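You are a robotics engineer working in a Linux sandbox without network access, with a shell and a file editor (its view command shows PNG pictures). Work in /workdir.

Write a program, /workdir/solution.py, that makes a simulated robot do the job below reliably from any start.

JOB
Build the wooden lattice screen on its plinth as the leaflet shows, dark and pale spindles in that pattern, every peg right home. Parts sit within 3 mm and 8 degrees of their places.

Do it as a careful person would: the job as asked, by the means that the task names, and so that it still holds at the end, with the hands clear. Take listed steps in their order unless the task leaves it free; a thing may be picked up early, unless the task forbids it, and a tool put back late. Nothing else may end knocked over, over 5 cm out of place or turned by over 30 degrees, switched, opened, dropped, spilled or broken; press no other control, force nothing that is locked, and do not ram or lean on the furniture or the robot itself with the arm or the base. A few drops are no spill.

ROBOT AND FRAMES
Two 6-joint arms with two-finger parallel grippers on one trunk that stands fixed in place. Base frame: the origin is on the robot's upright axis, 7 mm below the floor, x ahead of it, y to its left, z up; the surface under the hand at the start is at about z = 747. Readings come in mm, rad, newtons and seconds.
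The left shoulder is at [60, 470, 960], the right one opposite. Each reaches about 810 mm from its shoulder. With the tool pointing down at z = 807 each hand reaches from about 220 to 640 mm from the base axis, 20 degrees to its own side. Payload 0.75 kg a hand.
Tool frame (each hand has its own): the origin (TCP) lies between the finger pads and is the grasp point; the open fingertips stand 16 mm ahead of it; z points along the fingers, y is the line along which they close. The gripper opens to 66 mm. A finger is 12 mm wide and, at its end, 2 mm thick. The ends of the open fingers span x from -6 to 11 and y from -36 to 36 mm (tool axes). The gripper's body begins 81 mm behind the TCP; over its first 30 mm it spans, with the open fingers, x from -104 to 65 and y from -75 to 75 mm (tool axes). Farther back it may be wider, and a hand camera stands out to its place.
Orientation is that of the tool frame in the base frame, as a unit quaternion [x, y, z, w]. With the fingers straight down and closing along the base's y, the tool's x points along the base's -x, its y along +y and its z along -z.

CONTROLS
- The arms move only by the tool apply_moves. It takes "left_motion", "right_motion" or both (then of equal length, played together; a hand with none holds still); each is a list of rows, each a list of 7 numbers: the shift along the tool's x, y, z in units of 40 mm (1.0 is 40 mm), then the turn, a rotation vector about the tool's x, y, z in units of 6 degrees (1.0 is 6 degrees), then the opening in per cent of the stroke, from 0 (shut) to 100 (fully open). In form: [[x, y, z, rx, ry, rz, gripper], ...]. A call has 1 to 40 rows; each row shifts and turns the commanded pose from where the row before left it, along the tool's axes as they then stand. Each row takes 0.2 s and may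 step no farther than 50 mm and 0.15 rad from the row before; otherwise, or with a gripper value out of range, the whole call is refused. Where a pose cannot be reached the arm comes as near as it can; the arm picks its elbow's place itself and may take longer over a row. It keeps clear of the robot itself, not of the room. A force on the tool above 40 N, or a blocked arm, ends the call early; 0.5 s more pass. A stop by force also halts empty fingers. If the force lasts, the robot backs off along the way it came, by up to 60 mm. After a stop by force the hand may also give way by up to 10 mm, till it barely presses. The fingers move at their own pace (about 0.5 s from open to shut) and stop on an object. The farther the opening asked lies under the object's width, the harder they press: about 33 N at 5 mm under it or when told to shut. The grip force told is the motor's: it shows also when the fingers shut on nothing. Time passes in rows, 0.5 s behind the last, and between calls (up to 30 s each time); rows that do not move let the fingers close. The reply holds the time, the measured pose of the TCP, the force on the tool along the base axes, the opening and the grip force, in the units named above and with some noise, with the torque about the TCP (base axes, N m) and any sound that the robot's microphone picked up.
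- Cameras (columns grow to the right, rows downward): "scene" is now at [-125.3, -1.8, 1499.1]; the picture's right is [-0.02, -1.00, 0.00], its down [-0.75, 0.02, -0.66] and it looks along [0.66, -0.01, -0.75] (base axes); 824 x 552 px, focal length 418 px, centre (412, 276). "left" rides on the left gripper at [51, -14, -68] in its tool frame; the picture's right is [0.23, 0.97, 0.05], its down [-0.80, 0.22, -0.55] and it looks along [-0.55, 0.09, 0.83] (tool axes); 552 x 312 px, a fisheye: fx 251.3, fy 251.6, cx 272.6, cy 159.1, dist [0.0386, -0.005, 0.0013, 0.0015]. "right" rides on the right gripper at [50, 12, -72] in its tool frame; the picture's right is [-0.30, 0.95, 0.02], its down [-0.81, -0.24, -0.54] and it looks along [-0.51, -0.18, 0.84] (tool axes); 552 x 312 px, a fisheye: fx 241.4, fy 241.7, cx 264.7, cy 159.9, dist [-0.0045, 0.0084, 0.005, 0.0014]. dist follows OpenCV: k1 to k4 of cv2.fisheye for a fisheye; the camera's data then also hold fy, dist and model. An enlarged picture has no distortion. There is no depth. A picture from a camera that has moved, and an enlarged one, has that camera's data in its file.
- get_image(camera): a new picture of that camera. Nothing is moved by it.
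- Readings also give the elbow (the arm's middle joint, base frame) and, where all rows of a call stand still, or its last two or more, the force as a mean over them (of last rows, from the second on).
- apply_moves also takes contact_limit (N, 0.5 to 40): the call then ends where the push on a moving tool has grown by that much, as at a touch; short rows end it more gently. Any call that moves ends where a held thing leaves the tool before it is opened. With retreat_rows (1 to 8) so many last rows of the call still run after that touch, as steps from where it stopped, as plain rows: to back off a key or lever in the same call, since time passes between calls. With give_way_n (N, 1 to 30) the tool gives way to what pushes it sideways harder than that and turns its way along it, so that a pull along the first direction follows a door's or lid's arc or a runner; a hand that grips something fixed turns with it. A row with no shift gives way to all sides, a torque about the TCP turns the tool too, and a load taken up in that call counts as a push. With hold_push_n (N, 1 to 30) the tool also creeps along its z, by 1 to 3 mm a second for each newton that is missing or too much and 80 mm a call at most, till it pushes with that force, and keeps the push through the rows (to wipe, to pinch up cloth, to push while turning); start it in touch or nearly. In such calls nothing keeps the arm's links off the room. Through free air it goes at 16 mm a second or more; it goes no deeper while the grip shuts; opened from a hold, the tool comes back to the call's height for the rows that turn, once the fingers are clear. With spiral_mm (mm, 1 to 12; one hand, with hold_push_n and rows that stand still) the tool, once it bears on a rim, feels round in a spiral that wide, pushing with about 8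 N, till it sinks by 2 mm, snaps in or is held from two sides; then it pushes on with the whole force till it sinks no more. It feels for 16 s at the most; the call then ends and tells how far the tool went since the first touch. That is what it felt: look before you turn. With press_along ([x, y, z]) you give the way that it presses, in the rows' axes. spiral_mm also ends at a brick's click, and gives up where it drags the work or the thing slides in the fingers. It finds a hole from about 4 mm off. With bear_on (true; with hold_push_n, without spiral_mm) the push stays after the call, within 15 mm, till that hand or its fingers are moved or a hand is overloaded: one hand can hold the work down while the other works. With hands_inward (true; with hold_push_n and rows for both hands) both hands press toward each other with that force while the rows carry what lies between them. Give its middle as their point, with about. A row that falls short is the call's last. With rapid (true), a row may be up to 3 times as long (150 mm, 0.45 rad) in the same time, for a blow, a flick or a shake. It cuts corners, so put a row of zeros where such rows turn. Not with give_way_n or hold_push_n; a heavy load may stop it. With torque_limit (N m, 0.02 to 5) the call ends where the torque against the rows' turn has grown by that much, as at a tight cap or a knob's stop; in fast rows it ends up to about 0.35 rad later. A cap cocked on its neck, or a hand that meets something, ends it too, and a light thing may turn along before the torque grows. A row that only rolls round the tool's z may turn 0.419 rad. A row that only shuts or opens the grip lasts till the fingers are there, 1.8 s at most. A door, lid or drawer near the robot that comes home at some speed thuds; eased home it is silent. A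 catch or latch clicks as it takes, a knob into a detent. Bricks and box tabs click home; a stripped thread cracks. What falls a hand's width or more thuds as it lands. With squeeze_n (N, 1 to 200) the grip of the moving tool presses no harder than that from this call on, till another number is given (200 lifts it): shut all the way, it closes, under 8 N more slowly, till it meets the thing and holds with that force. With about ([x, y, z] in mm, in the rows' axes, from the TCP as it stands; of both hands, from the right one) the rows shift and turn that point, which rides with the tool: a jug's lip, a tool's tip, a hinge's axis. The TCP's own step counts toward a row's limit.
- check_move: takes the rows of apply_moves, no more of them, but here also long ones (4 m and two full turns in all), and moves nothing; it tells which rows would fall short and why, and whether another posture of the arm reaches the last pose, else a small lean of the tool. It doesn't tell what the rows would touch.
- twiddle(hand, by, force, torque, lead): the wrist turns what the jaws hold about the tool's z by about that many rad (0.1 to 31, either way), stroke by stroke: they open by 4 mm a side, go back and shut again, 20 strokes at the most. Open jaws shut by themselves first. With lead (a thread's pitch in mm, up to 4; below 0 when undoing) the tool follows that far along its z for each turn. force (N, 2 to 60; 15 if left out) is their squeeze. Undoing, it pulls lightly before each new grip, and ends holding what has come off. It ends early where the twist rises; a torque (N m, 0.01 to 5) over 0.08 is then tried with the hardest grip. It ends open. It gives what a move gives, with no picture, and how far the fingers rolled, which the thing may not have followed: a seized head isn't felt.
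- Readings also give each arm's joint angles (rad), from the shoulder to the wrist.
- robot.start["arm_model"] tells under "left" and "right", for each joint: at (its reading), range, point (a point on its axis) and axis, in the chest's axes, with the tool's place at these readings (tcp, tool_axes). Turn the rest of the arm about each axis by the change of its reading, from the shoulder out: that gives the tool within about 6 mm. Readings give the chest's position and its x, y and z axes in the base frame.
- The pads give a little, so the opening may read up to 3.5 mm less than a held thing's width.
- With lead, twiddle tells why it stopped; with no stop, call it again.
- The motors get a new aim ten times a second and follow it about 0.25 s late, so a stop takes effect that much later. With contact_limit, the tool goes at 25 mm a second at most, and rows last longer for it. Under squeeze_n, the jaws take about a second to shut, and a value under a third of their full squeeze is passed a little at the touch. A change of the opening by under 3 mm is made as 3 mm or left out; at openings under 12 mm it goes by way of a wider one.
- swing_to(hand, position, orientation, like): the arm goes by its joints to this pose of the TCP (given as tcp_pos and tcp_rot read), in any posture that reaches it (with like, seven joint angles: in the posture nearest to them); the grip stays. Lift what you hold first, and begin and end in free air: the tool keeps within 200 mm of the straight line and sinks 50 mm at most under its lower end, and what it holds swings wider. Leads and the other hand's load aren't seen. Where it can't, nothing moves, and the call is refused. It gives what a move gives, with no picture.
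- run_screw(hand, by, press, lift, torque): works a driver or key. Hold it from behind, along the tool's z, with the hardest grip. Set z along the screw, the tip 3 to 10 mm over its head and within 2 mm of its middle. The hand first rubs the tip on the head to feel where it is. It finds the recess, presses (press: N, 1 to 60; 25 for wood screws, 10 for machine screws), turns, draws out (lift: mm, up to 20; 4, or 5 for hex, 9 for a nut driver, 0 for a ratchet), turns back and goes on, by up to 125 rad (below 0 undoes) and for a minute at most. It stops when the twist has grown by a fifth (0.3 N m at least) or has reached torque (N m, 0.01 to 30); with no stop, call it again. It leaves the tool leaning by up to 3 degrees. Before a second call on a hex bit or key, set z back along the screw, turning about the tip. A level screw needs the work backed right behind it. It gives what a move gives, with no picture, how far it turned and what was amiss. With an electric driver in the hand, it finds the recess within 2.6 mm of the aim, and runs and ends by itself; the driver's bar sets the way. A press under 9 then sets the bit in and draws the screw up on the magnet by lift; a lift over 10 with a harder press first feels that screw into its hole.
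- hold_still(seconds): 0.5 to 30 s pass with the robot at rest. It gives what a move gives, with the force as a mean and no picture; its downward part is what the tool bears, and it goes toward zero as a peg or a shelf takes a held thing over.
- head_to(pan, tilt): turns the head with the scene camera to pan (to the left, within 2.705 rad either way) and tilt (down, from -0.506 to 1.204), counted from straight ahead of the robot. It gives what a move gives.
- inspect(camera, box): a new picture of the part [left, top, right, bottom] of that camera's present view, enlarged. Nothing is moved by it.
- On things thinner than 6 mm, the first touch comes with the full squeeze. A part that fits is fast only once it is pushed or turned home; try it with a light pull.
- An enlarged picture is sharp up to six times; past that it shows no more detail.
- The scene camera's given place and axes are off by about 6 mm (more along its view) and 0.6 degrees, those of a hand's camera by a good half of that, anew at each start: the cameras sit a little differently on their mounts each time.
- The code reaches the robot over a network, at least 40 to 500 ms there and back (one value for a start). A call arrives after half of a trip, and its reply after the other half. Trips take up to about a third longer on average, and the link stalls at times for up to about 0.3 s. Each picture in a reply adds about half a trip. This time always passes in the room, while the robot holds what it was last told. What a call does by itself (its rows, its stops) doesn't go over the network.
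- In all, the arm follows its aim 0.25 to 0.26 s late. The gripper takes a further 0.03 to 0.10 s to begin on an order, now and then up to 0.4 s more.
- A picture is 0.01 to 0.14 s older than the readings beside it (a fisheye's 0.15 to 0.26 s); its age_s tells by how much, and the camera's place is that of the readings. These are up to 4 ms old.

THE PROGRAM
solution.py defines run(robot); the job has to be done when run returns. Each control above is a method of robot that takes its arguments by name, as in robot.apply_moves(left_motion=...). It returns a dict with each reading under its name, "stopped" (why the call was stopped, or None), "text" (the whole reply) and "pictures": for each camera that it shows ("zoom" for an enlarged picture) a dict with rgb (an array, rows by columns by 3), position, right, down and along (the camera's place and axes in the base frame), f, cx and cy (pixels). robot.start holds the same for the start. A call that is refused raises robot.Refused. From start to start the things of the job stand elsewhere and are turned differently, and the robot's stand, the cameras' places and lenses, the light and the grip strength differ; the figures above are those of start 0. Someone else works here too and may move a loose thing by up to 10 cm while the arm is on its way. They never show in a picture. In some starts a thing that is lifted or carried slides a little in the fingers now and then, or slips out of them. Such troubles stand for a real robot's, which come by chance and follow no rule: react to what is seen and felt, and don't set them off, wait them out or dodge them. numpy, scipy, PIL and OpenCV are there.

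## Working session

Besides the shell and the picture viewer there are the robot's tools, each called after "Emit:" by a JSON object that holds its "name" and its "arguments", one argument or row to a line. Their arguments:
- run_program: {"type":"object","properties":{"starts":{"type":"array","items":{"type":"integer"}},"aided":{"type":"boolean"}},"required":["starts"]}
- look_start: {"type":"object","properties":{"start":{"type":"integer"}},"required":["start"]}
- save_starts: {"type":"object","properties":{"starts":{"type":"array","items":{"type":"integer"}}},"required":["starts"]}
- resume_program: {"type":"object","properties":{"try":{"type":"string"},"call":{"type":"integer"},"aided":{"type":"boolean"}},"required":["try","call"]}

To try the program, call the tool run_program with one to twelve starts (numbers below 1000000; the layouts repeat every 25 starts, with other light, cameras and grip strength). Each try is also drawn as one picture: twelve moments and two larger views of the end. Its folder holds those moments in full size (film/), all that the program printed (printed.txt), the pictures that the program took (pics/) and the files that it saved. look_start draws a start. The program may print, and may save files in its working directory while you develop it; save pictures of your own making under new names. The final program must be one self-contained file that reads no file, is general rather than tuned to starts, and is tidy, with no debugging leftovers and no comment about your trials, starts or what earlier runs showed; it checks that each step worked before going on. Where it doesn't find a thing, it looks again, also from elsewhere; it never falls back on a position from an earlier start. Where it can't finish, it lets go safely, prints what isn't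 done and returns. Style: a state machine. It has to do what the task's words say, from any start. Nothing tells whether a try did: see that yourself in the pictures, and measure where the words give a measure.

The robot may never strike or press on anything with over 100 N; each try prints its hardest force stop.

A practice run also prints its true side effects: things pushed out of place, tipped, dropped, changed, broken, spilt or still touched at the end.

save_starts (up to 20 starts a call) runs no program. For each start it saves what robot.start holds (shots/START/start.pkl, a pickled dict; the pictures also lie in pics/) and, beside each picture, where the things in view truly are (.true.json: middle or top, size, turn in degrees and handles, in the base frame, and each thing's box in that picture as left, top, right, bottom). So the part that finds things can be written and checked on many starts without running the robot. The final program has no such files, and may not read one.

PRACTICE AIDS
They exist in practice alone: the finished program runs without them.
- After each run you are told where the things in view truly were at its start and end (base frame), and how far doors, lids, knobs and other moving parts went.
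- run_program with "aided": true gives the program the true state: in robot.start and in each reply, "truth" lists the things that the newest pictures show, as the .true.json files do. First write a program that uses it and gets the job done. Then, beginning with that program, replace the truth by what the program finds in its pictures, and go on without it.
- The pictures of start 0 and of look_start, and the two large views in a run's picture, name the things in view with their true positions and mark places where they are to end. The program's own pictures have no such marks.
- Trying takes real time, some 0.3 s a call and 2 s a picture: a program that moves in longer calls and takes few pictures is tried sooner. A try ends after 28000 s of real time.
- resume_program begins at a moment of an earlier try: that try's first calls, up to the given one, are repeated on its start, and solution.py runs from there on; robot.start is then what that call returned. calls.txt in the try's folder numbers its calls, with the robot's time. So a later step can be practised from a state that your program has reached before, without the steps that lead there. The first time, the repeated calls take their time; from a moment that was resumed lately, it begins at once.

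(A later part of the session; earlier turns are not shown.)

```bash
cd /workdir && cat src/75_bench* src/62_finding*
```

```text
# ---------------------------------------------------------------- the bench

KIT = {"rack": 2, "rail": 1, "crest": 1, "bar": 2, "stile": 2, "spindle": 12}
RACK_SIDE = np.array([-70.0, 320.0, 20.0])
EYES = np.array([(-200, 50, 330), (0, 160, 325), (120, 0, 325), (-100, -150, 320)], float)
CALIBRATION_POSES = [((-60, 80, 120), 10, 0, 50), ((-170, 60, 100), 5, 0, -40), ((-60, 30, 110), 25, 0, 140),
                     ((-160, 20, 150), 30, 30, 20), ((-130, 80, 110), -15, -40, -40)]


class Bench:
    """What is known of the things on the table, and the ways to look at them and move among them."""

    def __init__(self, robot):
        self.robot = robot
        self.arms = [Arm(robot, "left"), Arm(robot, "right")]
        self.head = Head(robot, self.arms)
        self.mat, self.shapes, self.plinth = None, make_shapes(0.96), None
        self.fixtures, self.loose, self.built = [], [], []

    @property
    def things(self):
        return self.fixtures + self.loose + self.built

    # moving

    def travel(self, arm, goal, load=np.zeros((0, 3))):
        """Swings an arm to a posture, clear of the things; load holds points of what it carries, in the tool frame."""
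        balls = np.vstack([gripper_balls(round(arm.opening)), np.c_[load, np.ones(len(load))]])
        for _ in range(3):
            for q in route(arm, goal, Obstacles(self.things), balls):
                arm.swing(q)
                if arm.stopped:
                    break
            if not arm.stopped or (len(load) and arm.opening < 5):
                return
        raise Setback("the arm is stopped on its way")

    def park(self, arm):
        if np.abs(arm.joints - arm.rest).max() > 0.1:
            self.travel(arm, arm.rest)

    # looking

    def mosaic(self, pose):
        return [self.head.look(carry(pose, [u, v, 0]), 135) for v in (300, 0, -300) for u in (-165, 80)]

    def views_round(self, arm, point):
        """Hand views of a point from high up on four sides."""
        views = []
        if arm.opening < STROKE - 4:
            arm.set_grip(STROKE)
        for eye in point + EYES * [1, -arm.sign, 1]:
            back = 10 * unit((arm.shoulder + [200, 0, 0] - eye) * [1, 1, 0])
            for q in next(filter(None, (arm.vantages(eye + k * back, point) for k in range(40))), [])[:1]:
                self.travel(arm, q)
                views.append(arm.look())
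        self.park(arm)
        return views

    def rack_side(self, arm):
        return carry(self.mat.pose, RACK_SIDE * [1, -arm.sign, 1])

    def lay_out(self, z, mosaic):
        """Maps the mat at a height. The table, the robot's deck and all that lies off the mat become obstacles."""
        for view in (self.head.whole, *mosaic):
            view.pose = self.head.true_camera(view.read_pose)
        pose = find_mat(self.head.whole, z)
        if pose is None:
            raise Setback("the mat is not in sight")
        self.mat = Mat(pose, mosaic)
        self.fixtures = [slab(pose, (0, 0, -55), (900, 1200, 50)), slab(frame(), (-20, 0, 740), (200, 600, 95)),
                         slab(pose, (0, -700, 0), (400, 200, 60)), slab(pose, (0, 700, 0), (400, 200, 60))]

    def calibrate(self):
        """Measures the errors of the cameras and the joints against the mat. Returns hand views of the racks."""
        for arm in self.arms:
            arm.swing(arm.leaning(np.r_[arm.pose[:2, 3], 1110], 10))
            arm.swing(arm.rest)
        pose = find_mat(self.head.overview(), 750.0)
        if pose is None:
            raise Setback("the mat is not in sight")
        mosaic = self.mosaic(pose)
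        self.lay_out(750.0, mosaic)
        self.loose = [slab(pose, (0, 0, 0), (400, 600, 220))]
        views = [view for arm in self.arms for view in self.views_round(arm, self.rack_side(arm))]
        self.adjust(mosaic, views, (45, 6, 3), 30)
        stiles = find_standing_stiles(self.shapes["stile"], self.mat, mosaic + views, [])
        self.loose = [slab(pose, (0, 0, 0), (400, 600, 50)), slab(pose, (300, 0, 0), (170, 250, 260)), *stiles]
        low_views = []
        for arm in self.arms:
            for place, *angles in CALIBRATION_POSES:
                q = arm.leaning(carry(self.mat.pose, np.array(place) * [1, -arm.sign, 1]), *angles)
                if Obstacles(self.things).clearance(arm_balls(arm, q, gripper_balls(STROKE))) > 15:
                    self.travel(arm, q)
                    low_views.append(arm.look())
            self.park(arm)
        self.adjust(mosaic, views + low_views, (25, 4), 12)
        self.adjust(mosaic, views + low_views, (6, 3), 4)
        for view in views:
            self.register(view)
        self.loose = []
        return views

    def adjust(self, mosaic, views, searches, doubt):
        """One round of calibration on hand views whose poses are in doubt by so many mm."""
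        matches = [(view, self.mat.locate(view, searches, doubt)) for view in views]
        sightings = [(view, *match) for view, match in matches if match is not None]
        log("located", len(sightings), "of", len(views))
        if any(sum(view.owner is arm for view, *_ in sightings) < 2 for arm in self.arms):
            raise Setback("a hand's camera does not make out the mat")
        self.lay_out(calibrate(self.head, self.arms, self.mat, sightings), mosaic)
        for view in views:
            view.pose = view.owner.true_camera(view.read_pose)
        log("z", self.mat.z, *[np.degrees(arm.offsets) for arm in self.arms])

    def register(self, view):
        """Corrects the pose of a hand view by the felt that it shows."""
        self.mat.locate(view, (5, 3), 1.5)
        return view

    def find_plinth(self, mosaic, views):
        """Finds the plinth, and by its size that of the kit. Its x is to point to the robot's right."""
        shape = self.shapes["plinth"]
        for found in find_lying("plinth", shape, Silhouettes(self.mat, mosaic), mosaic, []):
            fit = Fit(shape, found.pose, (1, 1, 1, 0, 0, 0.3, 0.03), mosaic + views)
            self.shapes = make_shapes(shape.scale * fit.growth)
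            self.plinth = Thing("plinth", self.shapes["plinth"], fit.pose @ HALF_TURNS[int(fit.pose[1, 0] > 0)])
            self.built = [self.plinth]
            log("plinth", fit.quality, self.plinth.shape.scale, self.plinth.pose[:3, 3], self.mat.z)
            return
        raise Setback("the plinth is not in sight")

    def missing(self, kind):
        return max(KIT[kind] - sum(thing.kind == kind for thing in self.things), 0)

    def find_loose(self, mosaic, close_views):
        """Forgets the loose things that are no longer where they were, and looks for those that are missing."""
        views, silhouettes = mosaic + close_views, Silhouettes(self.mat, mosaic)
        for thing in list(self.loose):
            self.loose.remove(thing)
            fit = Fit(thing.shape, thing.pose, (1, 1, 1, 1, 1, 0.5), views, solids_of(self.loose + self.built))
            log("  again", thing.kind, thing.tone, round(fit.quality, 2), round(fit.share, 2))
            if fit.quality > SURE[thing.kind] - 0.1 or fit.share < 0.3:
                self.loose.append(thing)
        for kind in (*KIT, "lying stile"):
            shape, known = self.shapes[kind.split()[-1]], self.loose + self.built
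            if kind == "spindle":
                finds = find_spindles(shape, self.mat, views, known)
            elif kind == "stile":
                finds = find_standing_stiles(shape, self.mat, views, known)
            else:
                finds = find_lying(kind.split()[-1], shape, silhouettes, mosaic, known)
            self.loose += itertools.islice(finds, self.missing(kind.split()[-1]))
        log("missing", {kind: self.missing(kind) for kind in KIT if self.missing(kind)})

    def gauge(self, arm, place, part, doubt):
        """Measures a part by a hand against its place, and notes where the base of that place now is."""
        moved = self.built if place.base is self.plinth else [place.base]
        seat = moved[:1] + (moved[1:][-9:] if place.kind != "stile" else [])
        others = [thing for thing in moved if thing not in seat]
        scene = self.head.look(place.middle, max(place.size / 2 + 25, 75))
        gauging = Gauging(scene, arm.look(), seat, others, frame(position=place.pose[:3, 3]), part, doubt)
        if gauging.seat_quality < 0.3:
            raise Setback("the work is not as it was")
        for thing in [place] + moved:
            thing.pose = gauging.shift @ thing.pose
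        return gauging

    def sway(self, way):
        """How far the upper bar and its spindles stand off their places, in a direction."""
        upper = [thing for thing in self.built if thing.kind in ("bar", "spindle")][-5:]
        middle = upper[0].middle
        fit = Fit(Group(upper), frame(), (3, 1.5, 0.5, 0, 0, 0.7), [self.head.look(middle, 110)], about=upper[0].pose)
        note_sights(fit.sights)  # DEV
        log("  sway", local(upper[0].pose, carry(fit.pose, middle)) - [0, 0, 10], fit.quality)
        return (carry(fit.pose, middle) - middle) @ way
# ---------------------------------------------------------------- finding the parts

QUARTER = np.pi / 2
FACES = {"plinth": [[(0, 0)]], "rack": [[(0, 0), (0, 2)]], "bar": [[(0, 0), (1, 0)]], "rail": [[(0, 0), (1, 0)]],
         "crest": [[(0, 0)], [(1, 0)], [(1, 2)]], "stile": [list(itertools.product(range(4), (0, 2)))]}
SURE = {"plinth": 0.55, "rack": 0.48, "bar": 0.66, "rail": 0.66, "crest": 0.54, "stile": 0.56, "spindle": 0.55}
CORNERS = np.array(list(itertools.product((-1, 1), repeat=3)))


class Thing:
    """A thing, where it was last seen."""

    def __init__(self, kind, shape, pose, tone=None):
        self.kind, self.shape, self.pose, self.tone = kind, shape, pose, tone

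    @property
    def skin(self):
        return carry(self.pose, self.shape.skin)

    @property
    def size(self):
        return norm(np.ptp(self.shape.skin, axis=0))

    @property
    def middle(self):
        return carry(self.pose, (self.shape.skin.min(0) + self.shape.skin.max(0)) / 2)


class Place(Thing):
    """A part as it is to sit: on the plinth or a rack, which is then its base, or on the mat."""

    def __init__(self, kind, shape, pose, tone=None, base=None):
        super().__init__(kind, shape, pose, tone)
        self.base = base


def slab(pose, middle, half):
    shape = Shape(1.0)
    shape.add_box(middle, half)
    return Thing("fixture", shape, pose)


def solids_of(things, margin=0.0):
    return np.vstack([np.zeros((0, 6, 4)), *(box_planes(t.pose, t.shape.boxes, margin) for t in things)])


def peaks(score, count, radius):
    """The cells of the highest peaks of a map."""
    tops = np.argwhere(score == cv2.dilate(score, np.ones((2 * radius + 1,) * 2)))
    return tops[np.argsort(-score[tuple(tops.T)])[:count]]


def resting(shape, axes):
    """The pose of a shape that is turned so and rests on the level z = 0, its middle over the origin."""
    points = shape.skin @ axes.T
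    return frame(axes, -np.r_[(points.min(0) + points.max(0))[:2] / 2, points[:, 2].min()])


class Silhouettes:
    """Where the scene camera sees wood instead of felt, drawn on the level of the mat."""

    def __init__(self, mat, views):
        self.chart = Chart(mat.pose, -mat.HALF - 40, mat.HALF + 40, 3.0)
        self.eye = local(mat.pose, views[0].eye)
        drawn = [self.chart.draw(view, blur(view.rgb, 2)) for view in views]
        seen = sum(mask for _, mask in drawn)
        logs = sum(log_colour(rgb) * mask[..., None] for rgb, mask in drawn) / np.maximum(seen, 1)[..., None]
        logs = logs - felt_colour(logs[seen > 0])
        self.wood = np.float32(np.where(seen > 0, np.clip(5 * (logs[..., 0] - logs[..., 1]) - 0.6, 0, 1), 0.5))

    def guesses(self, shape, rest, count):
        """The poses in which a resting shape would best explain them."""
        best, yaws = np.full(self.chart.shape, -1, np.float32), np.zeros(self.chart.shape)
        corners = carry(rest, shape.boxes[:, None, :3] + shape.boxes[:, None, 3:] * CORNERS)
        for band in np.array_split(np.arange(self.chart.shape[1]), 3):
            eye = self.eye - [-80, self.chart.low[1] + band.mean() * self.chart.cell, 0]
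            wood = np.pad(self.wood, 63, constant_values=0.5)[:, band[0]:band[-1] + 127]
            for yaw in np.radians(np.arange(0, 180, 3)):
                points = corners @ about_z(yaw).T
                points = eye[:2] + (points[..., :2] - eye[:2]) * eye[2] / (eye[2] - points[..., 2:])
                inner = np.zeros((127, 127), np.float32)
                for box in np.int32(16 * (63 + points[..., ::-1] / self.chart.cell)):
                    cv2.fillConvexPoly(inner, cv2.convexHull(box), 1, shift=4)
                rim = cv2.dilate(inner, np.ones((5, 5))) - inner
                score = cv2.matchTemplate(wood, inner / inner.sum() - 0.6 * rim / rim.sum(), cv2.TM_CCORR)
                yaws[:, band] = np.where(score > best[:, band], yaw, yaws[:, band])
                best[:, band] = np.maximum(score, best[:, band])
        return [frame(self.chart.pose[:3, :3] @ about_z(yaws[tuple(cell)]), self.chart.points(cell))
                for cell in peaks(best, count, 5)]


def overlaps(thing, others):
    return len(others) > 0 and (gaps(thing.skin, solids_of(others)).min(0) < 1).mean() > 0.25


def best_fit(fits):
    return max(fits, key=lambda fit: fit.quality)


def find_lying(kind, shape, silhouettes, views, known):
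    """Yields the long things of a kind that lie on the mat, on whichever face."""
    known = list(known)
    level = about_y(QUARTER * (kind == "stile"))
    spread = (7, 3, 1, 0, 0, 1.5, 0.03 * (kind == "plinth"))
    for faces in FACES[kind]:
        rests = [resting(shape, about_z(QUARTER * yaw) @ about_x(QUARTER * roll) @ level) for roll, yaw in faces]
        for guess in silhouettes.guesses(shape, rests[0], 12):
            if overlaps(Thing(kind, shape, guess @ rests[0]), known):
                continue
            fit = best_fit(Fit(shape, guess @ rest, spread, views, solids_of(known), about=guess) for rest in rests)
            if kind in ("bar", "rail") and fit.quality > 0.5:
                fit = best_fit(Fit(shape, fit.pose @ frame(position=(x * shape.scale, 0, 0)), (1, 1, 0.5, 0, 0, 0.5), views,
                                   solids_of(known)) for x in (-52, 0, 52))
            if fit.quality > SURE[kind] and fit.share > 0.45:
                known.append(Thing(kind, shape, fit.pose))
                known[-1].quality = fit.quality  # DEV
                yield known[-1]


def groove_pose(pose, scale, views):
    """A stile's pose, turned by quarters so that its x comes out of the face with the stripe down its middle."""
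    poses, stripes = [pose @ frame(about_z(QUARTER * k)) for k in range(4)], []
    across = (-8.5, -3, -1, 1, 3, 8.5)
    side = scale * np.array([[(12, y, z) for y in across] for z in np.linspace(60, 155, 12)])
    top = scale * np.array([[(x, y, 160) for y in across] for x in np.linspace(7, 10.5, 6)])
    for turned in poses:
        contrasts = [0.05]
        for view, (face, normal) in itertools.product(views, ((side, turned[:3, 0]), (top, turned[:3, 2]))):
            points, sight = carry(turned, face), unit(view.eye - carry(turned, face[-1, 2]))
            pixels = np.float32(view.project(points))
            seen = view.inside(pixels) & ~hidden(points.reshape(-1, 3), view.eye, view.solids).reshape(-1, 6)
            if sight @ normal > 0.2 and sight @ turned[:3, 0] > -0.4 and seen.all(1).sum() > 3:
                shades = cv2.remap(view.edges.tones, pixels, None, cv2.INTER_LINEAR)[seen.all(1), :, 0]
                steps = np.minimum(np.abs(shades - shades[:, :1]), np.abs(shades - shades[:, -1:]))
                contrasts.append(np.median(steps.max(1)))
        stripes.append(np.mean(contrasts))
    return poses[np.argmax(stripes)]


def poll(mat, views, images, heights):
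    """The mean of images, one for each view, at the points over the mat. Returns it by height, and its chart."""
    chart = Chart(mat.pose, -mat.HALF - 30, mat.HALF + [-60, 30], 3.0)
    votes, voters = np.zeros((2, len(heights), *chart.shape), np.float32)
    for view, image in zip(views, images):
        coarse = np.stack(np.meshgrid(*(np.arange(4, n, 8) for n in view.size)), -1)
        free = ~hidden(view.eye + 300 * view.rays(coarse.reshape(-1, 2)), view.eye, view.solids)
        free = cv2.resize(np.float32(free.reshape(coarse.shape[:2])), tuple(map(int, view.size)))
        image = cv2.merge([np.float32(image) * free, free])
        for k, height in enumerate(heights):
            drawn = chart.draw(view, image, height)[0]
            votes[k] += drawn[..., 0]
            voters[k] += drawn[..., 1]
    return (votes + 0.15) / (voters + 0.6), chart


def find_standing_stiles(shape, mat, views, known):
    """Yields the stiles that stand upright: where all views show dark wood at all heights."""
    known = list(known)
    dark = [(view.edges.tones[..., 0] < np.log(125)) & (view.edges.tones[..., 1] > 0.33) for view in views]
    votes, chart = poll(mat, views, dark, shape.scale * np.linspace(25, 170, 8))
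    votes = blur(votes.mean(0), 2)
    for cell in peaks(votes, 8, 8):
        foot = chart.points(cell * 1.0, 17.5 * shape.scale)
        if votes[tuple(cell)] < 0.45 or overlaps(Thing("stile", shape, frame(None, foot)), known):
            continue
        fit = best_fit(Fit(shape, frame(about_z(yaw), foot), (4, 4, 3, 0.7, 0.7, 12), views, solids_of(known))
                       for yaw in np.radians([0, 120, 240]))
        fit = Fit(shape, groove_pose(fit.pose, shape.scale, views), (1, 1, 1, 0.3, 0.3, 3), views, solids_of(known))
        log("stile", votes[tuple(cell)], fit.quality)
        if fit.quality > SURE["stile"]:
            known.append(Thing("stile", shape, fit.pose))
            yield known[-1]


def roundness(view, radius, z):
    """For every other pixel, how well the edges round it outline a ball at about a height."""
    pixels = np.stack(np.meshgrid(*(np.arange(0, n, 2) for n in view.size)), -1)
    rays = view.rays(pixels)
    middles = view.eye + rays * (z - view.eye[2]) / np.minimum(rays[..., 2:], -0.2)
    right = unit(np.cross(view.pose[:3, 1], rays))
    spans = [np.float32(view.project(middles + radius * way) - pixels) for way in (right, np.cross(rays, right))]
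    total = np.zeros(pixels.shape[:2], np.float32)
    for angle in np.arange(16, dtype=np.float32) * np.pi / 8:
        c, s = np.cos(angle), np.sin(angle)
        rim = np.float32(pixels) + c * spans[0] + s * spans[1]
        total += view.edges.near(rim[..., 0], rim[..., 1], np.array([c, s]), 6)
    return cv2.resize(total / (16 * 255), tuple(map(int, view.size)))


def belly_guesses(shape, mat, views, known, count):
    """The points over the mat at which most views show a ball the size of a spindle's belly."""
    heights = np.arange(10, 52, 4.0)
    votes, chart = poll(mat, views, [roundness(view, 10.8 * shape.scale, mat.z + 27) for view in views], heights)
    points = np.array([chart.points(cell * 1.0, heights[votes[:, cell[0], cell[1]].argmax()])
                       for cell in peaks(votes.max(0), 8 * count, 2)])
    return points[gaps(points, solids_of(known)).min(0) > 6][:count]


def spindles_near(shape, point, views, axes, shifts):
    """Of some directions and some shifts from a point, the poses of a spindle that best suit the views."""
    score = np.zeros((len(axes), len(shifts)))
    for view in views:
        if view.inside(view.project(point), 10) and not hidden(point[None], view.eye, view.solids)[0]:
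            sight = unit(view.eye - point)
            z = axes * np.where(axes @ sight < 0, -1, 1)[:, None]
            y = unit(np.cross(z, sight))
            outlines = shape.aspects[np.round(np.degrees(np.arccos(z @ sight)) / 10).astype(int)]
            points, tangents = (outlines[..., k:k + 3] @ np.stack([np.cross(y, z), y, z], 1) for k in (0, 3))
            pixels = view.project(point + points)
            normals = (view.project(point + points + 0.1 * tangents) - pixels)[..., ::-1] * [1, -1]
            moves = np.float32(view.project(point + shifts) - view.project(point))
            u, v = (np.float32(pixels[..., k, None]) + moves[:, k] for k in (0, 1))
            score += view.edges.near(u, v, normals, 4).mean(1) / 255
            core = point + axes[:, None] * shape.scale * np.array([0, -24, -17, 17, 24])[:, None]
            tones = cv2.remap(view.edges.tones, np.float32(view.project(core)), None, cv2.INTER_LINEAR)
            score -= 0.25 * np.minimum(norm(tones[:, 1:] - tones[:, :1]), 0.8).mean(1, keepdims=True)
    for _ in range(min(len(axes), 3)):
        axis, shift = np.unravel_index(score.argmax(), score.shape)
        yield frame(about_z(heading(axes[axis])) @ about_y(np.arccos(axes[axis, 2])), point + shifts[shift])
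        score[np.abs(axes @ axes[axis]) > 0.85] = -np.inf


def tone_of(pose, views):
    """Whether the spindle at a pose is dark or pale."""
    shades = []
    for view in views:
        pixel = view.project(pose[:3, 3])
        if view.inside(pixel, 6) and not hidden(pose[None, :3, 3], view.eye, view.solids)[0]:
            shades.append(np.median(cv2.getRectSubPix(view.rgb, (11, 11), tuple(pixel))[..., 1]))
    return "pale" if shades and np.median(shades) > 85 else "dark"


def find_spindles(shape, mat, views, known):
    """Yields the spindles that stand, lean or lie about, the doubtful ones last."""
    known, doubtful = list(known), []
    dice = np.random.default_rng(0)
    rises, turns = 1 - np.arange(300) / 300, 2.4 * np.arange(300)
    axes = np.c_[np.sqrt(1 - rises[:, None] ** 2) * np.c_[np.cos(turns), np.sin(turns)], rises]
    searches = [(UP[None], np.c_[1.3 * dice.normal(size=(600, 2)), np.linspace(-19, 5, 600)]),
                (axes, dice.normal(size=(30, 3)) * [1.1, 1.1, 1.8])]
    for point in belly_guesses(shape, mat, views, known, 100):
        if gaps(point[None], solids_of(known)).min() > 4:
            fit = best_fit(Fit(shape, pose, (1.5, 1.5, 1.5, 6, 6, 0), views, solids_of(known))
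                           for search in searches for pose in spindles_near(shape, point, views, *search))
            found = Thing("spindle", shape, fit.pose, tone_of(fit.pose, views))
            found.quality = fit.quality; QS.append(fit.quality)  # DEV
            if fit.quality > SURE["spindle"] and not overlaps(found, known):
                known.append(found)
                yield found
            elif fit.quality > SURE["spindle"] - 0.04:
                doubtful.append((fit.quality, found))
    for _, found in sorted(doubtful, key=lambda pair: -pair[0]):
        if not overlaps(found, known):
            known.append(found)
            yield found
QS = []  # DEV
```

```bash
cd /workdir && cat src/70_planning* src/50_fitting*
```

```text
# ---------------------------------------------------------------- planning

FAR = 40.0
PINCH = frame(position=(3, 0, 10))
JOINT_SPARE = np.array([0.1, 0.1, 0.18, 0.15, 0.15, 0.15])
HALF_TURNS = [np.diag(signs) for signs in ((1.0, 1, 1, 1), (-1.0, -1, 1, 1), (1.0, -1, -1, 1), (-1.0, 1, -1, 1))]
TWINS = {"spindle": [frame(about_z(k * np.pi / 12)) @ flip for k in range(24) for flip in HALF_TURNS[::2]],
         "bar": HALF_TURNS, "rail": HALF_TURNS, "crest": HALF_TURNS[:2], "stile": HALF_TURNS[:1]}


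@functools.lru_cache(maxsize=None)
def gripper_balls(opening):
    """Balls (middle and radius) that cover the gripper, in the tool frame."""
    balls = [(*point, 9.0) for point in box_points(GRIPPER_BOXES[:4] - [0, 0, 0, 5, 5, 5], 18)]
    for back in (1, 5, 10, 16, 23, 31, 40, 50, 61, 73):
        radius = 1 + 0.155 * back
        for x, side in itertools.product(np.linspace(-1.5 - 0.3 * back, 8 + 0.08 * back, 4), (-1, 1)):
            balls.append((x, side * (opening / 2 + 0.1 * back + radius), 17 - back, radius))
    return np.array(balls + [(0, 0, -160, 44), (0, 0, -200, 48)])


def arm_balls(arm, q, tool_balls):
    """Balls that cover the forearm and what rides with the tool, in the base frame."""
    elbow, wrist, _, tool = arm.links(q)
    return np.vstack([np.c_[carry(tool, tool_balls[:, :3]), tool_balls[:, 3]],
                      np.c_[np.linspace(wrist, elbow, 8), np.full(8, 42)]])


class Obstacles:
    """Things as boxes, rounded for spindles, that an arm keeps clear of."""

    def __init__(self, things):
        self.axes = np.float32([thing.pose[:3, :3] for thing in things for _ in thing.shape.boxes])
        self.middles = np.float32(np.vstack([carry(thing.pose, thing.shape.boxes[:, :3]) for thing in things]))
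        self.halves = np.float32(np.vstack([thing.shape.boxes[:, 3:] for thing in things]))
        round_ones = np.float32([thing.kind == "spindle" for thing in things for _ in thing.shape.boxes])
        self.rounding = 0.75 * round_ones * self.halves.min(1)

    def distances(self, points, which):
        rounding = self.rounding[which, None]
        inner = self.axes[which].transpose(0, 2, 1) @ (np.float32(points).T - self.middles[which, :, None])
        outside = np.maximum(np.abs(inner) - (self.halves[which] - rounding)[..., None], 0)
        return np.sqrt((outside ** 2).sum(1)) - rounding

    def clearance(self, balls):
        middle = balls[:, :3].mean(0, keepdims=True)
        near = self.distances(middle, slice(None))[:, 0] < norm(balls[:, :3] - middle).max() + FAR
        return (self.distances(balls[:, :3], near) - balls[:, 3]).min(initial=FAR)


class Hold:
    """A way to hold a part. The tool leans (degrees) from the part's -z, in a plane turned about z by yaw."""

    def __init__(self, shape, point, width, lean, cost, yaw=0.0):
        axes = about_z(yaw) @ about_y(np.radians(180 - lean))
        self.tool = frame(axes, shape.scale * np.array(point)) @ inverse(PINCH)
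        self.width, self.cost = shape.scale * width, cost
        self.name = (point, lean, round(np.degrees(yaw)))  # DEV


def holds_for(kind, shape):
    """The ways in which a kind of part may be held."""
    leans = (0, 12, 22, 30, 36, 42, -15, -30)
    if kind == "spindle":
        return [Hold(shape, (0, 0, 0), 20.8, lean, ((abs(lean) - 35) / 40) ** 2 + 0.5 * (lean < 0))
                for lean in (0, 12, 24, 33, 40, 46, 52, 60, 70, 85, -15, -30, -45, -60, -80)]
    if kind == "bar":
        return [Hold(shape, (x, 0, 11), 20, lean, (x / 60) ** 2 + (lean / 60) ** 2)
                for x in COLUMNS for lean in leans]
    if kind == "rail":
        return [Hold(shape, (x, 0, 11), 24, lean, (x / 50) ** 2 + (lean / 60) ** 2)
                for x in range(-80, 81, 20) for lean in leans]
    if kind == "crest":
        return [Hold(shape, (x, 0, z), 14, lean, (x / 50) ** 2 + (lean / 60) ** 2)
                for x, z in ((0, 34), (-12, 30), (12, 30), (-54, 26), (54, 26)) for lean in leans]
    return [Hold(shape, (0, 0, z), 24, lean, ((lean + 15) / 60) ** 2 + (lean > 10) + k % 2, QUARTER * k)
            for z in (142, 105) for k in range(4) for lean in (0, 20, 35, 50, 70, -12, -24, -36, -50, -65, -80)
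            if k % 2 == 0 or abs(lean) >= 45]


class Stance:
    """An arm at a part, with the fingers open round it, and the posture over it from which it comes."""

    def __init__(self, arm, thing, hold, twin, near=(0, 0, 0, 0, 3, 0)):
        self.arm, self.thing, self.hold = arm, thing, hold
        self.relative = twin @ hold.tool
        self.tool = thing.pose @ self.relative
        self.cost, self.opening = np.inf, hold.width + 14
        self.joints = arm.reach(self.tool, near) if self.tool[2, 2] < 0.15 and abs(self.tool[2, 1]) < 0.6 else None
        if self.joints is None:
            return
        if thing.kind == "stile":
            self.way_out = -64 * self.tool[:3, 2]
        else:
            self.way_out = 52 * unit(UP - self.tool[2, 1] * self.tool[:3, 1] - 0.3 * self.tool[:3, 2])
        self.hover, lifted = (arm.reach(shifted(self.tool, way), self.joints) for way in (self.way_out, 42 * UP))
        if all(q is not None and np.abs(q - self.joints).max() < 0.7 for q in (self.hover, lifted)):
            self.cost = max(map(awkwardness, (self.joints, self.hover, lifted))) + 3 * self.tool[2, 1] ** 2

    def crowding(self, obstacles):
        """Chooses how far the fingers open. Returns the cost of what little room is left."""
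        options = []
        for play, cost in ((14, 0.0), (8, 1.2)):
            balls = arm_balls(self.arm, self.joints, gripper_balls(round(self.hold.width + play)))
            room = FAR
            for share in np.linspace(0, 1, 5):
                if room > 2:
                    room = min(room, obstacles.clearance(balls + np.r_[share * self.way_out, 0]))
            options.append((cost + 3 * np.exp((2 - room) / 4) if room > 2 else np.inf, play))
            if options[0][0] < 1.2:
                break
        self.opening = self.hold.width + min(options)[1]
        body = gripper_balls(60)
        own = Obstacles([self.thing]).clearance(np.c_[carry(self.tool, body[:, :3]), body[:, 3]])
        return min(options)[0] + (2 * np.exp((2 - own) / 4) if own > 2 else np.inf)


def awkwardness(q):
    """The cost of a posture: the elbow should be bent, and the wrist bent and not wound up."""
    if (q < JOINT_LOW + JOINT_SPARE).any() or (q > JOINT_HIGH - JOINT_SPARE).any():
        return np.inf
    return (max(1.3 - q[2], 0) / 0.35) ** 2 + (max(0.45 - abs(q[4]), 0) / 0.17) ** 2 + 0.08 * (q[3] ** 2 + q[5] ** 2)


def best_stance(arm, thing, hold, obstacles, limit=np.inf):
    """The cheapest stance at a part with a hold, or None if none is cheaper than the limit."""
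    best = None
    for stance in sorted((Stance(arm, thing, hold, twin) for twin in TWINS[thing.kind]), key=lambda s: s.cost):
        if stance.cost >= limit:
            break
        stance.cost += stance.crowding(obstacles)
        if stance.cost < limit:
            best, limit = stance, stance.cost
    return best


class Transfer:
    """The cheapest way for an arm to bring one of some parts to a place, if it costs under the limit."""

    def __init__(self, arms, parts, place, things, limit):
        self.cost, self.take, self.give = limit, None, None
        around = {thing: Obstacles([other for other in things if norm(other.middle - thing.middle) > 5])
                  for thing in parts + [place]}

        def cheapest(arm, choices, hold, limit):
            best = None
            for thing in choices:
                if norm(thing.middle - arm.shoulder) < 840:
                    best = best_stance(arm, thing, hold, around[thing], best.cost if best else limit) or best
            return best

        for hold in sorted(holds_for(parts[0].kind, parts[0].shape), key=lambda hold: hold.cost):
            for arm in arms:
                give = cheapest(arm, [place], hold, self.cost - hold.cost)
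                take = give and cheapest(arm, parts, hold, self.cost - hold.cost - give.cost)
                if take:
                    self.cost, self.take, self.give = hold.cost + take.cost + give.cost, take, give


def open_places(part, mat, arms, things, count):
    """Places where a part may be set down for a while, between the arms and clear of the things."""
    shape, places = part.shape, []
    if part.kind == "stile":
        for rack, yaw in itertools.product([t for t in things if t.kind == "rack"], np.arange(6) * np.pi / 3):
            place = Place("stile", shape, rack.pose @ frame(about_z(yaw), shape.scale * STILE_HOLE), base=rack)
            if not overlaps(place, [t for t in things if t.kind == "stile" and t is not part]):
                places.append(place)
    yaws = [0] if part.kind == "spindle" else np.radians([90, 70, 110, 45, 135, 0])
    rests = [resting(shape, about_z(yaw) @ about_y(QUARTER * (part.kind == "stile"))) for yaw in yaws]
    spots = [mat.pose @ frame(position=(u, v, 0)) for u in range(-210, 50, 20) for v in range(-300, 301, 20)]
    spots.sort(key=lambda spot: sum(norm(spot[:3, 3] - arm.shoulder) ** 4 for arm in arms))
    obstacles, chosen = Obstacles([t for t in things if t.kind != "fixture" and t is not part]), []
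    for spot, (k, rest) in itertools.product(spots, enumerate(rests)):
        place = Place(part.kind, shape, spot @ rest, part.tone)
        if len(chosen) < count and all(k != j or norm(place.middle - other.middle) > 70 for j, other in chosen):
            skin = place.skin[::7]
            if ((np.abs(local(mat.pose, skin)[:, :2]) < mat.HALF - 45).all() and skin[:, 0].min() > 250
                    and obstacles.clearance(np.c_[skin, 0 * skin[:, 0]]) > 30):
                chosen.append((k, place))
    return places + [place for _, place in chosen]


def route(arm, goal, obstacles, tool_balls):
    """Postures by which an arm swings to a goal, raised at the shoulder as far as the obstacles demand."""
    ends = (arm.joints, goal)
    places = [arm_balls(arm, q, tool_balls) for q in ends]
    rooms = [obstacles.clearance(balls) for balls in places]

    def raised(end, steps):
        return ends[end] - steps * np.array([0, 0.09, 0, 0, 0, 0])

    @functools.lru_cache(maxsize=None)
    def lack(first, second):
        start, end = raised(*first), raised(*second)
        length = np.abs(end - start) @ [600, 600, 450, 200, 200, 120]
        worst = 0.0
        for q in np.linspace(start, end, int(length / 35) + 2):
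            balls = arm_balls(arm, q, tool_balls)
            wanted = min(28, *(room - 3 + 0.1 * norm(balls - place).mean() for room, place in zip(rooms, places)))
            worst = max(worst, wanted - obstacles.clearance(balls))
            if worst > 25:
                break
        return worst

    best, best_cost = None, np.inf
    for up, down in sorted(itertools.product((0, 1, 2, 3, 5, 7, 9), repeat=2), key=sum):
        cost = up + down + (up > 0) + (down > 0)
        for leg in (((0, 0), (0, up)), ((1, down), (1, 0)), ((0, up), (1, down))):
            cost += 2 * lack(*leg) if cost < best_cost else 0
        if cost < best_cost:
            best, best_cost = [raised(0, up)] * (up > 0) + [raised(1, down)] * (down > 0) + [goal], cost
    log("route", len(best), best_cost)
    return best
# ---------------------------------------------------------------- fitting a shape to pictures

BINS = 8


class Edges:
    """The edges in a picture."""

    def __init__(self, rgb):
        red, green, blue = cv2.split(np.log(rgb.astype(np.float32) + 14))
        tones = cv2.merge([0.5 * (red + green), 2.2 * (red - green), green - blue])
        self.tones = blur(tones, 0.8)
        gx, gy = (cv2.Sobel(cv2.pyrDown(tones), -1, k, 1 - k) / 8 for k in (1, 0))
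        xx, xy, yy = (sum(cv2.split(product)) for product in (gx * gx, gx * gy, gy * gy))
        angles = np.arange(BINS, dtype=np.float32) * np.pi / BINS
        across = [np.sqrt(c * c * xx + 2 * c * s * xy + s * s * yy + 1e-6)
                  for c, s in zip(np.cos(angles), np.sin(angles))]
        clear = [np.maximum(across[k] - 1.5 * across[k - BINS // 2], 0) for k in range(BINS)]
        floor = 0.02 + blur(np.sqrt(xx + yy), 4)
        self.clear = [np.uint8(255 * c / (c + floor)) for c in clear]
        self.maps = {}

    def near(self, u, v, normals, radius):
        """How clear an edge with the normal's direction lies within so many pixels of each pixel."""
        if radius not in self.maps:
            disc = cv2.getStructuringElement(cv2.MORPH_ELLIPSE, (2 * (radius // 4) + 1,) * 2)
            self.maps[radius] = np.array([blur(cv2.dilate(c, disc), radius / 4) for c in self.clear])
        _, rows, columns = self.maps[radius].shape
        bins = np.round(np.arctan2(normals[..., 1], normals[..., 0]) * BINS / np.pi).astype(np.int32) % BINS
        u, v = (np.clip(w * 0.5 + 0.5, 0, n - 1).astype(np.int32) for w, n in ((u, columns), (v, rows)))
        return self.maps[radius].take((bins[..., None] * rows + v) * columns + u)


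class Sight:
    """The outline of a shape in one view, and how it moves with the unknowns of a fit."""

    def __init__(self, view, shape, pose_of, solids, x):
        self.view, self.shape, self.x = view, shape, x
        pose = pose_of(x)
        points, tangents = shape.outline(local(pose, view.eye))
        seen = view.inside(view.project(carry(pose, points)), 4)
        seen[seen] = ~hidden(carry(pose, points[seen]), view.eye, np.vstack([solids, view.solids]))
        points, tangents, self.share = points[seen], tangents[seen], seen.mean()
        self.pixels, slope = jacobian(lambda x: view.project(carry(pose_of(x), points)).ravel(), x)
        self.pixels, self.slope = self.pixels.reshape(-1, 2), slope.reshape(-1, 2, len(x))
        self.along = unit(view.project(carry(pose, points + 0.1 * tangents)) - self.pixels)
        self.normals = self.along[:, ::-1] * [1, -1]
        self.zoom = view.f / np.median(np.r_[norm(carry(pose, points) - view.eye), norm(pose[:3, 3] - view.eye)])

    def scores(self, xs, radius):
        """The summed clearness of the edges under the outline, for many values of the unknowns."""
        some = slice(None, None, len(self.pixels) // 120 + 1)
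        steps = np.float32(xs - self.x).T
        u, v = (np.float32(self.pixels[some, k, None]) + np.float32(self.slope[some, k]) @ steps for k in (0, 1))
        return self.view.edges.near(u, v, self.normals[some], radius).sum(0) * some.step / 255

    def find_edges(self, search):
        """The clearest edges across the outline at each of its points: their offsets and their clearness."""
        offsets = np.arange(-search - 2, search + 3)
        grid = self.pixels[:, None] + offsets[:, None] * self.normals[:, None]
        colours = sum(cv2.remap(self.view.edges.tones, np.float32(grid + k * self.along[:, None]), None,
                                cv2.INTER_LINEAR, borderMode=cv2.BORDER_REPLICATE) for k in (-2, 0, 2)) / 3
        steep = norm(colours[:, 2:] - colours[:, :-2])
        three = np.array([steep[:, :-2], steep[:, 1:-1], steep[:, 2:]])
        floor = 0.015 + 1.5 * np.percentile(steep, 40, axis=1, keepdims=True)
        clear = np.where(three.argmax(0) == 1, three[1] ** 2 / (three[1] ** 2 + floor ** 2), 0)
        clear *= np.sqrt(three[1] / (cv2.dilate(three[1], np.ones((1, 9))) + 1e-6))
        best = np.argsort(-clear, axis=1)[:, :4]
        self.offsets = np.take_along_axis(offsets[2:-2] + np.clip(peak_offset(three), -1, 1), best, 1)
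        self.clear = np.take_along_axis(clear, best, 1)
        self.rate = (self.slope * self.normals[..., None]).sum(1)

    def misses(self, x, tolerance):
        """For each point, how far off its likeliest edge is, and how much that counts."""
        miss = self.offsets - (self.rate @ (x - self.x))[:, None]
        weight = self.clear / (1 + (miss / tolerance) ** 2) ** 2
        best = weight.argmax(1)[:, None]
        return np.take_along_axis(miss, best, 1)[:, 0], np.take_along_axis(weight, best, 1)[:, 0]


class Doubt:
    """The ways in which a pose may be off: shifts, turns (degrees) and growth, in and about a frame."""

    def __init__(self, about, spread):
        self.about, self.back, self.spread = about, inverse(about), spread
        spread = np.r_[spread, 0][:7] * np.array([1, 1, 1, *[np.pi / 180] * 3, 1])
        self.basis = np.diag(spread)[:, spread > 0]
        self.size = self.basis.shape[1]

    def __call__(self, x):
        step = self.basis @ x
        return self.about @ frame(turn(step[3:6]) * (1 + step[6]), step[:3]) @ self.back


def sights_of(subjects, x):
    """The sights worth having of some subjects, each a view, a shape, its pose by the unknowns, and solids."""
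    sights = [Sight(*subject, x) for subject in subjects]
    return [sight for sight in sights if len(sight.pixels) >= 10]


def search(subjects, x, free=1.0):
    """Tries many values of the free unknowns at random, and then others ever closer round the best of them."""
    sights, dice = sights_of(subjects, x), np.random.default_rng(0)
    if not sights:
        return x
    moves = free * np.sqrt(np.max([(sight.slope ** 2).sum(1).mean(0) for sight in sights], 0)) + 1e-6
    count = sum(len(sight.pixels) for sight in sights)
    xs = np.vstack([x, x + 1.2 * free * dice.normal(size=(2500, len(x)))])
    for radius in (13, 13, 6, 6, 3, 3)[0 if moves.max() > 20 else 2:]:
        score = sum(sight.scores(xs, radius) for sight in sights) / count
        best = xs[np.argsort(0.002 * (xs ** 2).sum(1) - score)[:30]]
        jitter = free * np.minimum(0.5 * radius / moves, 0.5)
        xs = np.vstack([best, np.repeat(best, 25, 0) + jitter * dice.normal(size=(750, len(x)))])
    return best[0]


def refine(subjects, x):
    """Draws the outlines onto the edges near them. Returns the unknowns and the sights, each with its weights."""
    for tolerances in ((5, 4, 3, 2), (2, 1.5, 1.5, 1.5)):
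        sights = sights_of(subjects, x)
        for sight in sights:
            sight.find_edges(9)
        for tolerance in tolerances:
            normal, pull = np.eye(len(x)), -x
            for sight in sights:
                miss, weight = sight.misses(x, tolerance)
                weighed = sight.rate.T * weight / (1.5 + 0.25 * sight.zoom) ** 2
                normal, pull = normal + weighed @ sight.rate, pull + weighed @ miss
            x = x + np.linalg.solve(normal, pull)
    for sight in sights:
        sight.weights = sight.misses(x, 2.5)[1]
        sight.end = x  # DEV
    return x, sights


def quality_of(sights):
    """The share of some outlines that lies on edges."""
    return np.concatenate([[0.0], *(sight.weights for sight in sights)]).mean()


class Fit:
    """The pose in which a shape's outline lies best on the edges in some views, and the share of it in sight."""

    def __init__(self, shape, start, spread, views, solids=np.zeros((0, 6, 4)), about=None):
        doubt = Doubt(start if about is None else about, spread)
        subjects = [(view, shape, lambda x: doubt(x) @ start, solids) for view in views
                    if view.inside(view.project(carry(start, shape.skin))).mean() > 0.1]
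        x, self.sights = refine(subjects, search(subjects, np.zeros(doubt.size)))
        self.pose = doubt(x) @ start
        self.growth = norm(self.pose[:3, 0])
        self.pose[:3, :3] /= self.growth
        self.quality = quality_of(self.sights)
        self.share = max((sight.share for sight in self.sights), default=0.0)


class Group:
    """Several things as one shape, in the base frame."""

    def __init__(self, things):
        self.things = things
        self.skin = np.vstack([thing.skin for thing in things])

    def outline(self, eye):
        rows = []
        for thing in self.things:
            points, tangents = thing.shape.outline(local(thing.pose, eye))
            points, tangents = carry(thing.pose, points), tangents @ thing.pose[:3, :3].T
            others = solids_of([other for other in self.things if other is not thing], -0.2)
            rows.append(np.c_[points, tangents][~hidden(points, eye, others)])
        return np.hsplit(np.vstack(rows), 2)


class Gauging:
    """A part by a hand and the things that are to take it, as the scene camera and that hand's camera show them.

    shift is how the seat has moved, and error leads from where the arm reckons a pose to where it is.
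    pose is the part's, in the arm's reckoning.
    """

    def __init__(self, scene, close, seat, others, mouth, part, doubt):
        shift, error = Doubt(mouth, (2, 2, 0, 0, 0, 0.7)), Doubt(mouth, (1.5, 1.5, 1.5, 0.2, 0.2, 0.2))
        group, behind, before = Group(seat), solids_of(seat + others, -0.2), solids_of([part] + others, 1.5)
        subjects = [(scene, group, lambda x: shift(x[:3]), before),
                    (close, group, lambda x: inverse(error(x[3:9])) @ shift(x[:3]), before),
                    (scene, part.shape, lambda x: error(x[3:9]) @ doubt(x[9:]) @ part.pose, behind),
                    (close, part.shape, lambda x: doubt(x[9:]) @ part.pose, behind)]
        stages = np.repeat([0, 1, 2], [3, 6, doubt.size])
        x = np.zeros(len(stages))
        for stage, some in enumerate((subjects[:1], subjects[1:2], subjects[2:])):
            x = search(some, x, stages == stage)
        x, self.sights = refine(subjects, x)
        self.shift, self.error, self.pose = shift(x[:3]), error(x[3:9]), doubt(x[9:]) @ part.pose
        self.seat_quality = quality_of([sight for sight in self.sights if sight.shape is group])
        self.quality = quality_of([sight for sight in self.sights if sight.shape is not group])
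        log("  gauge", [(len(s.weights), round(float(s.weights.mean()), 2)) for s in self.sights], "shift", x[:3] * [2, 2, .7], "err", x[3:9] * np.repeat([1.5, .2], 3), "part", deg6((doubt.basis @ x[9:])[:6]))
        note_sights(self.sights)  # DEV
```

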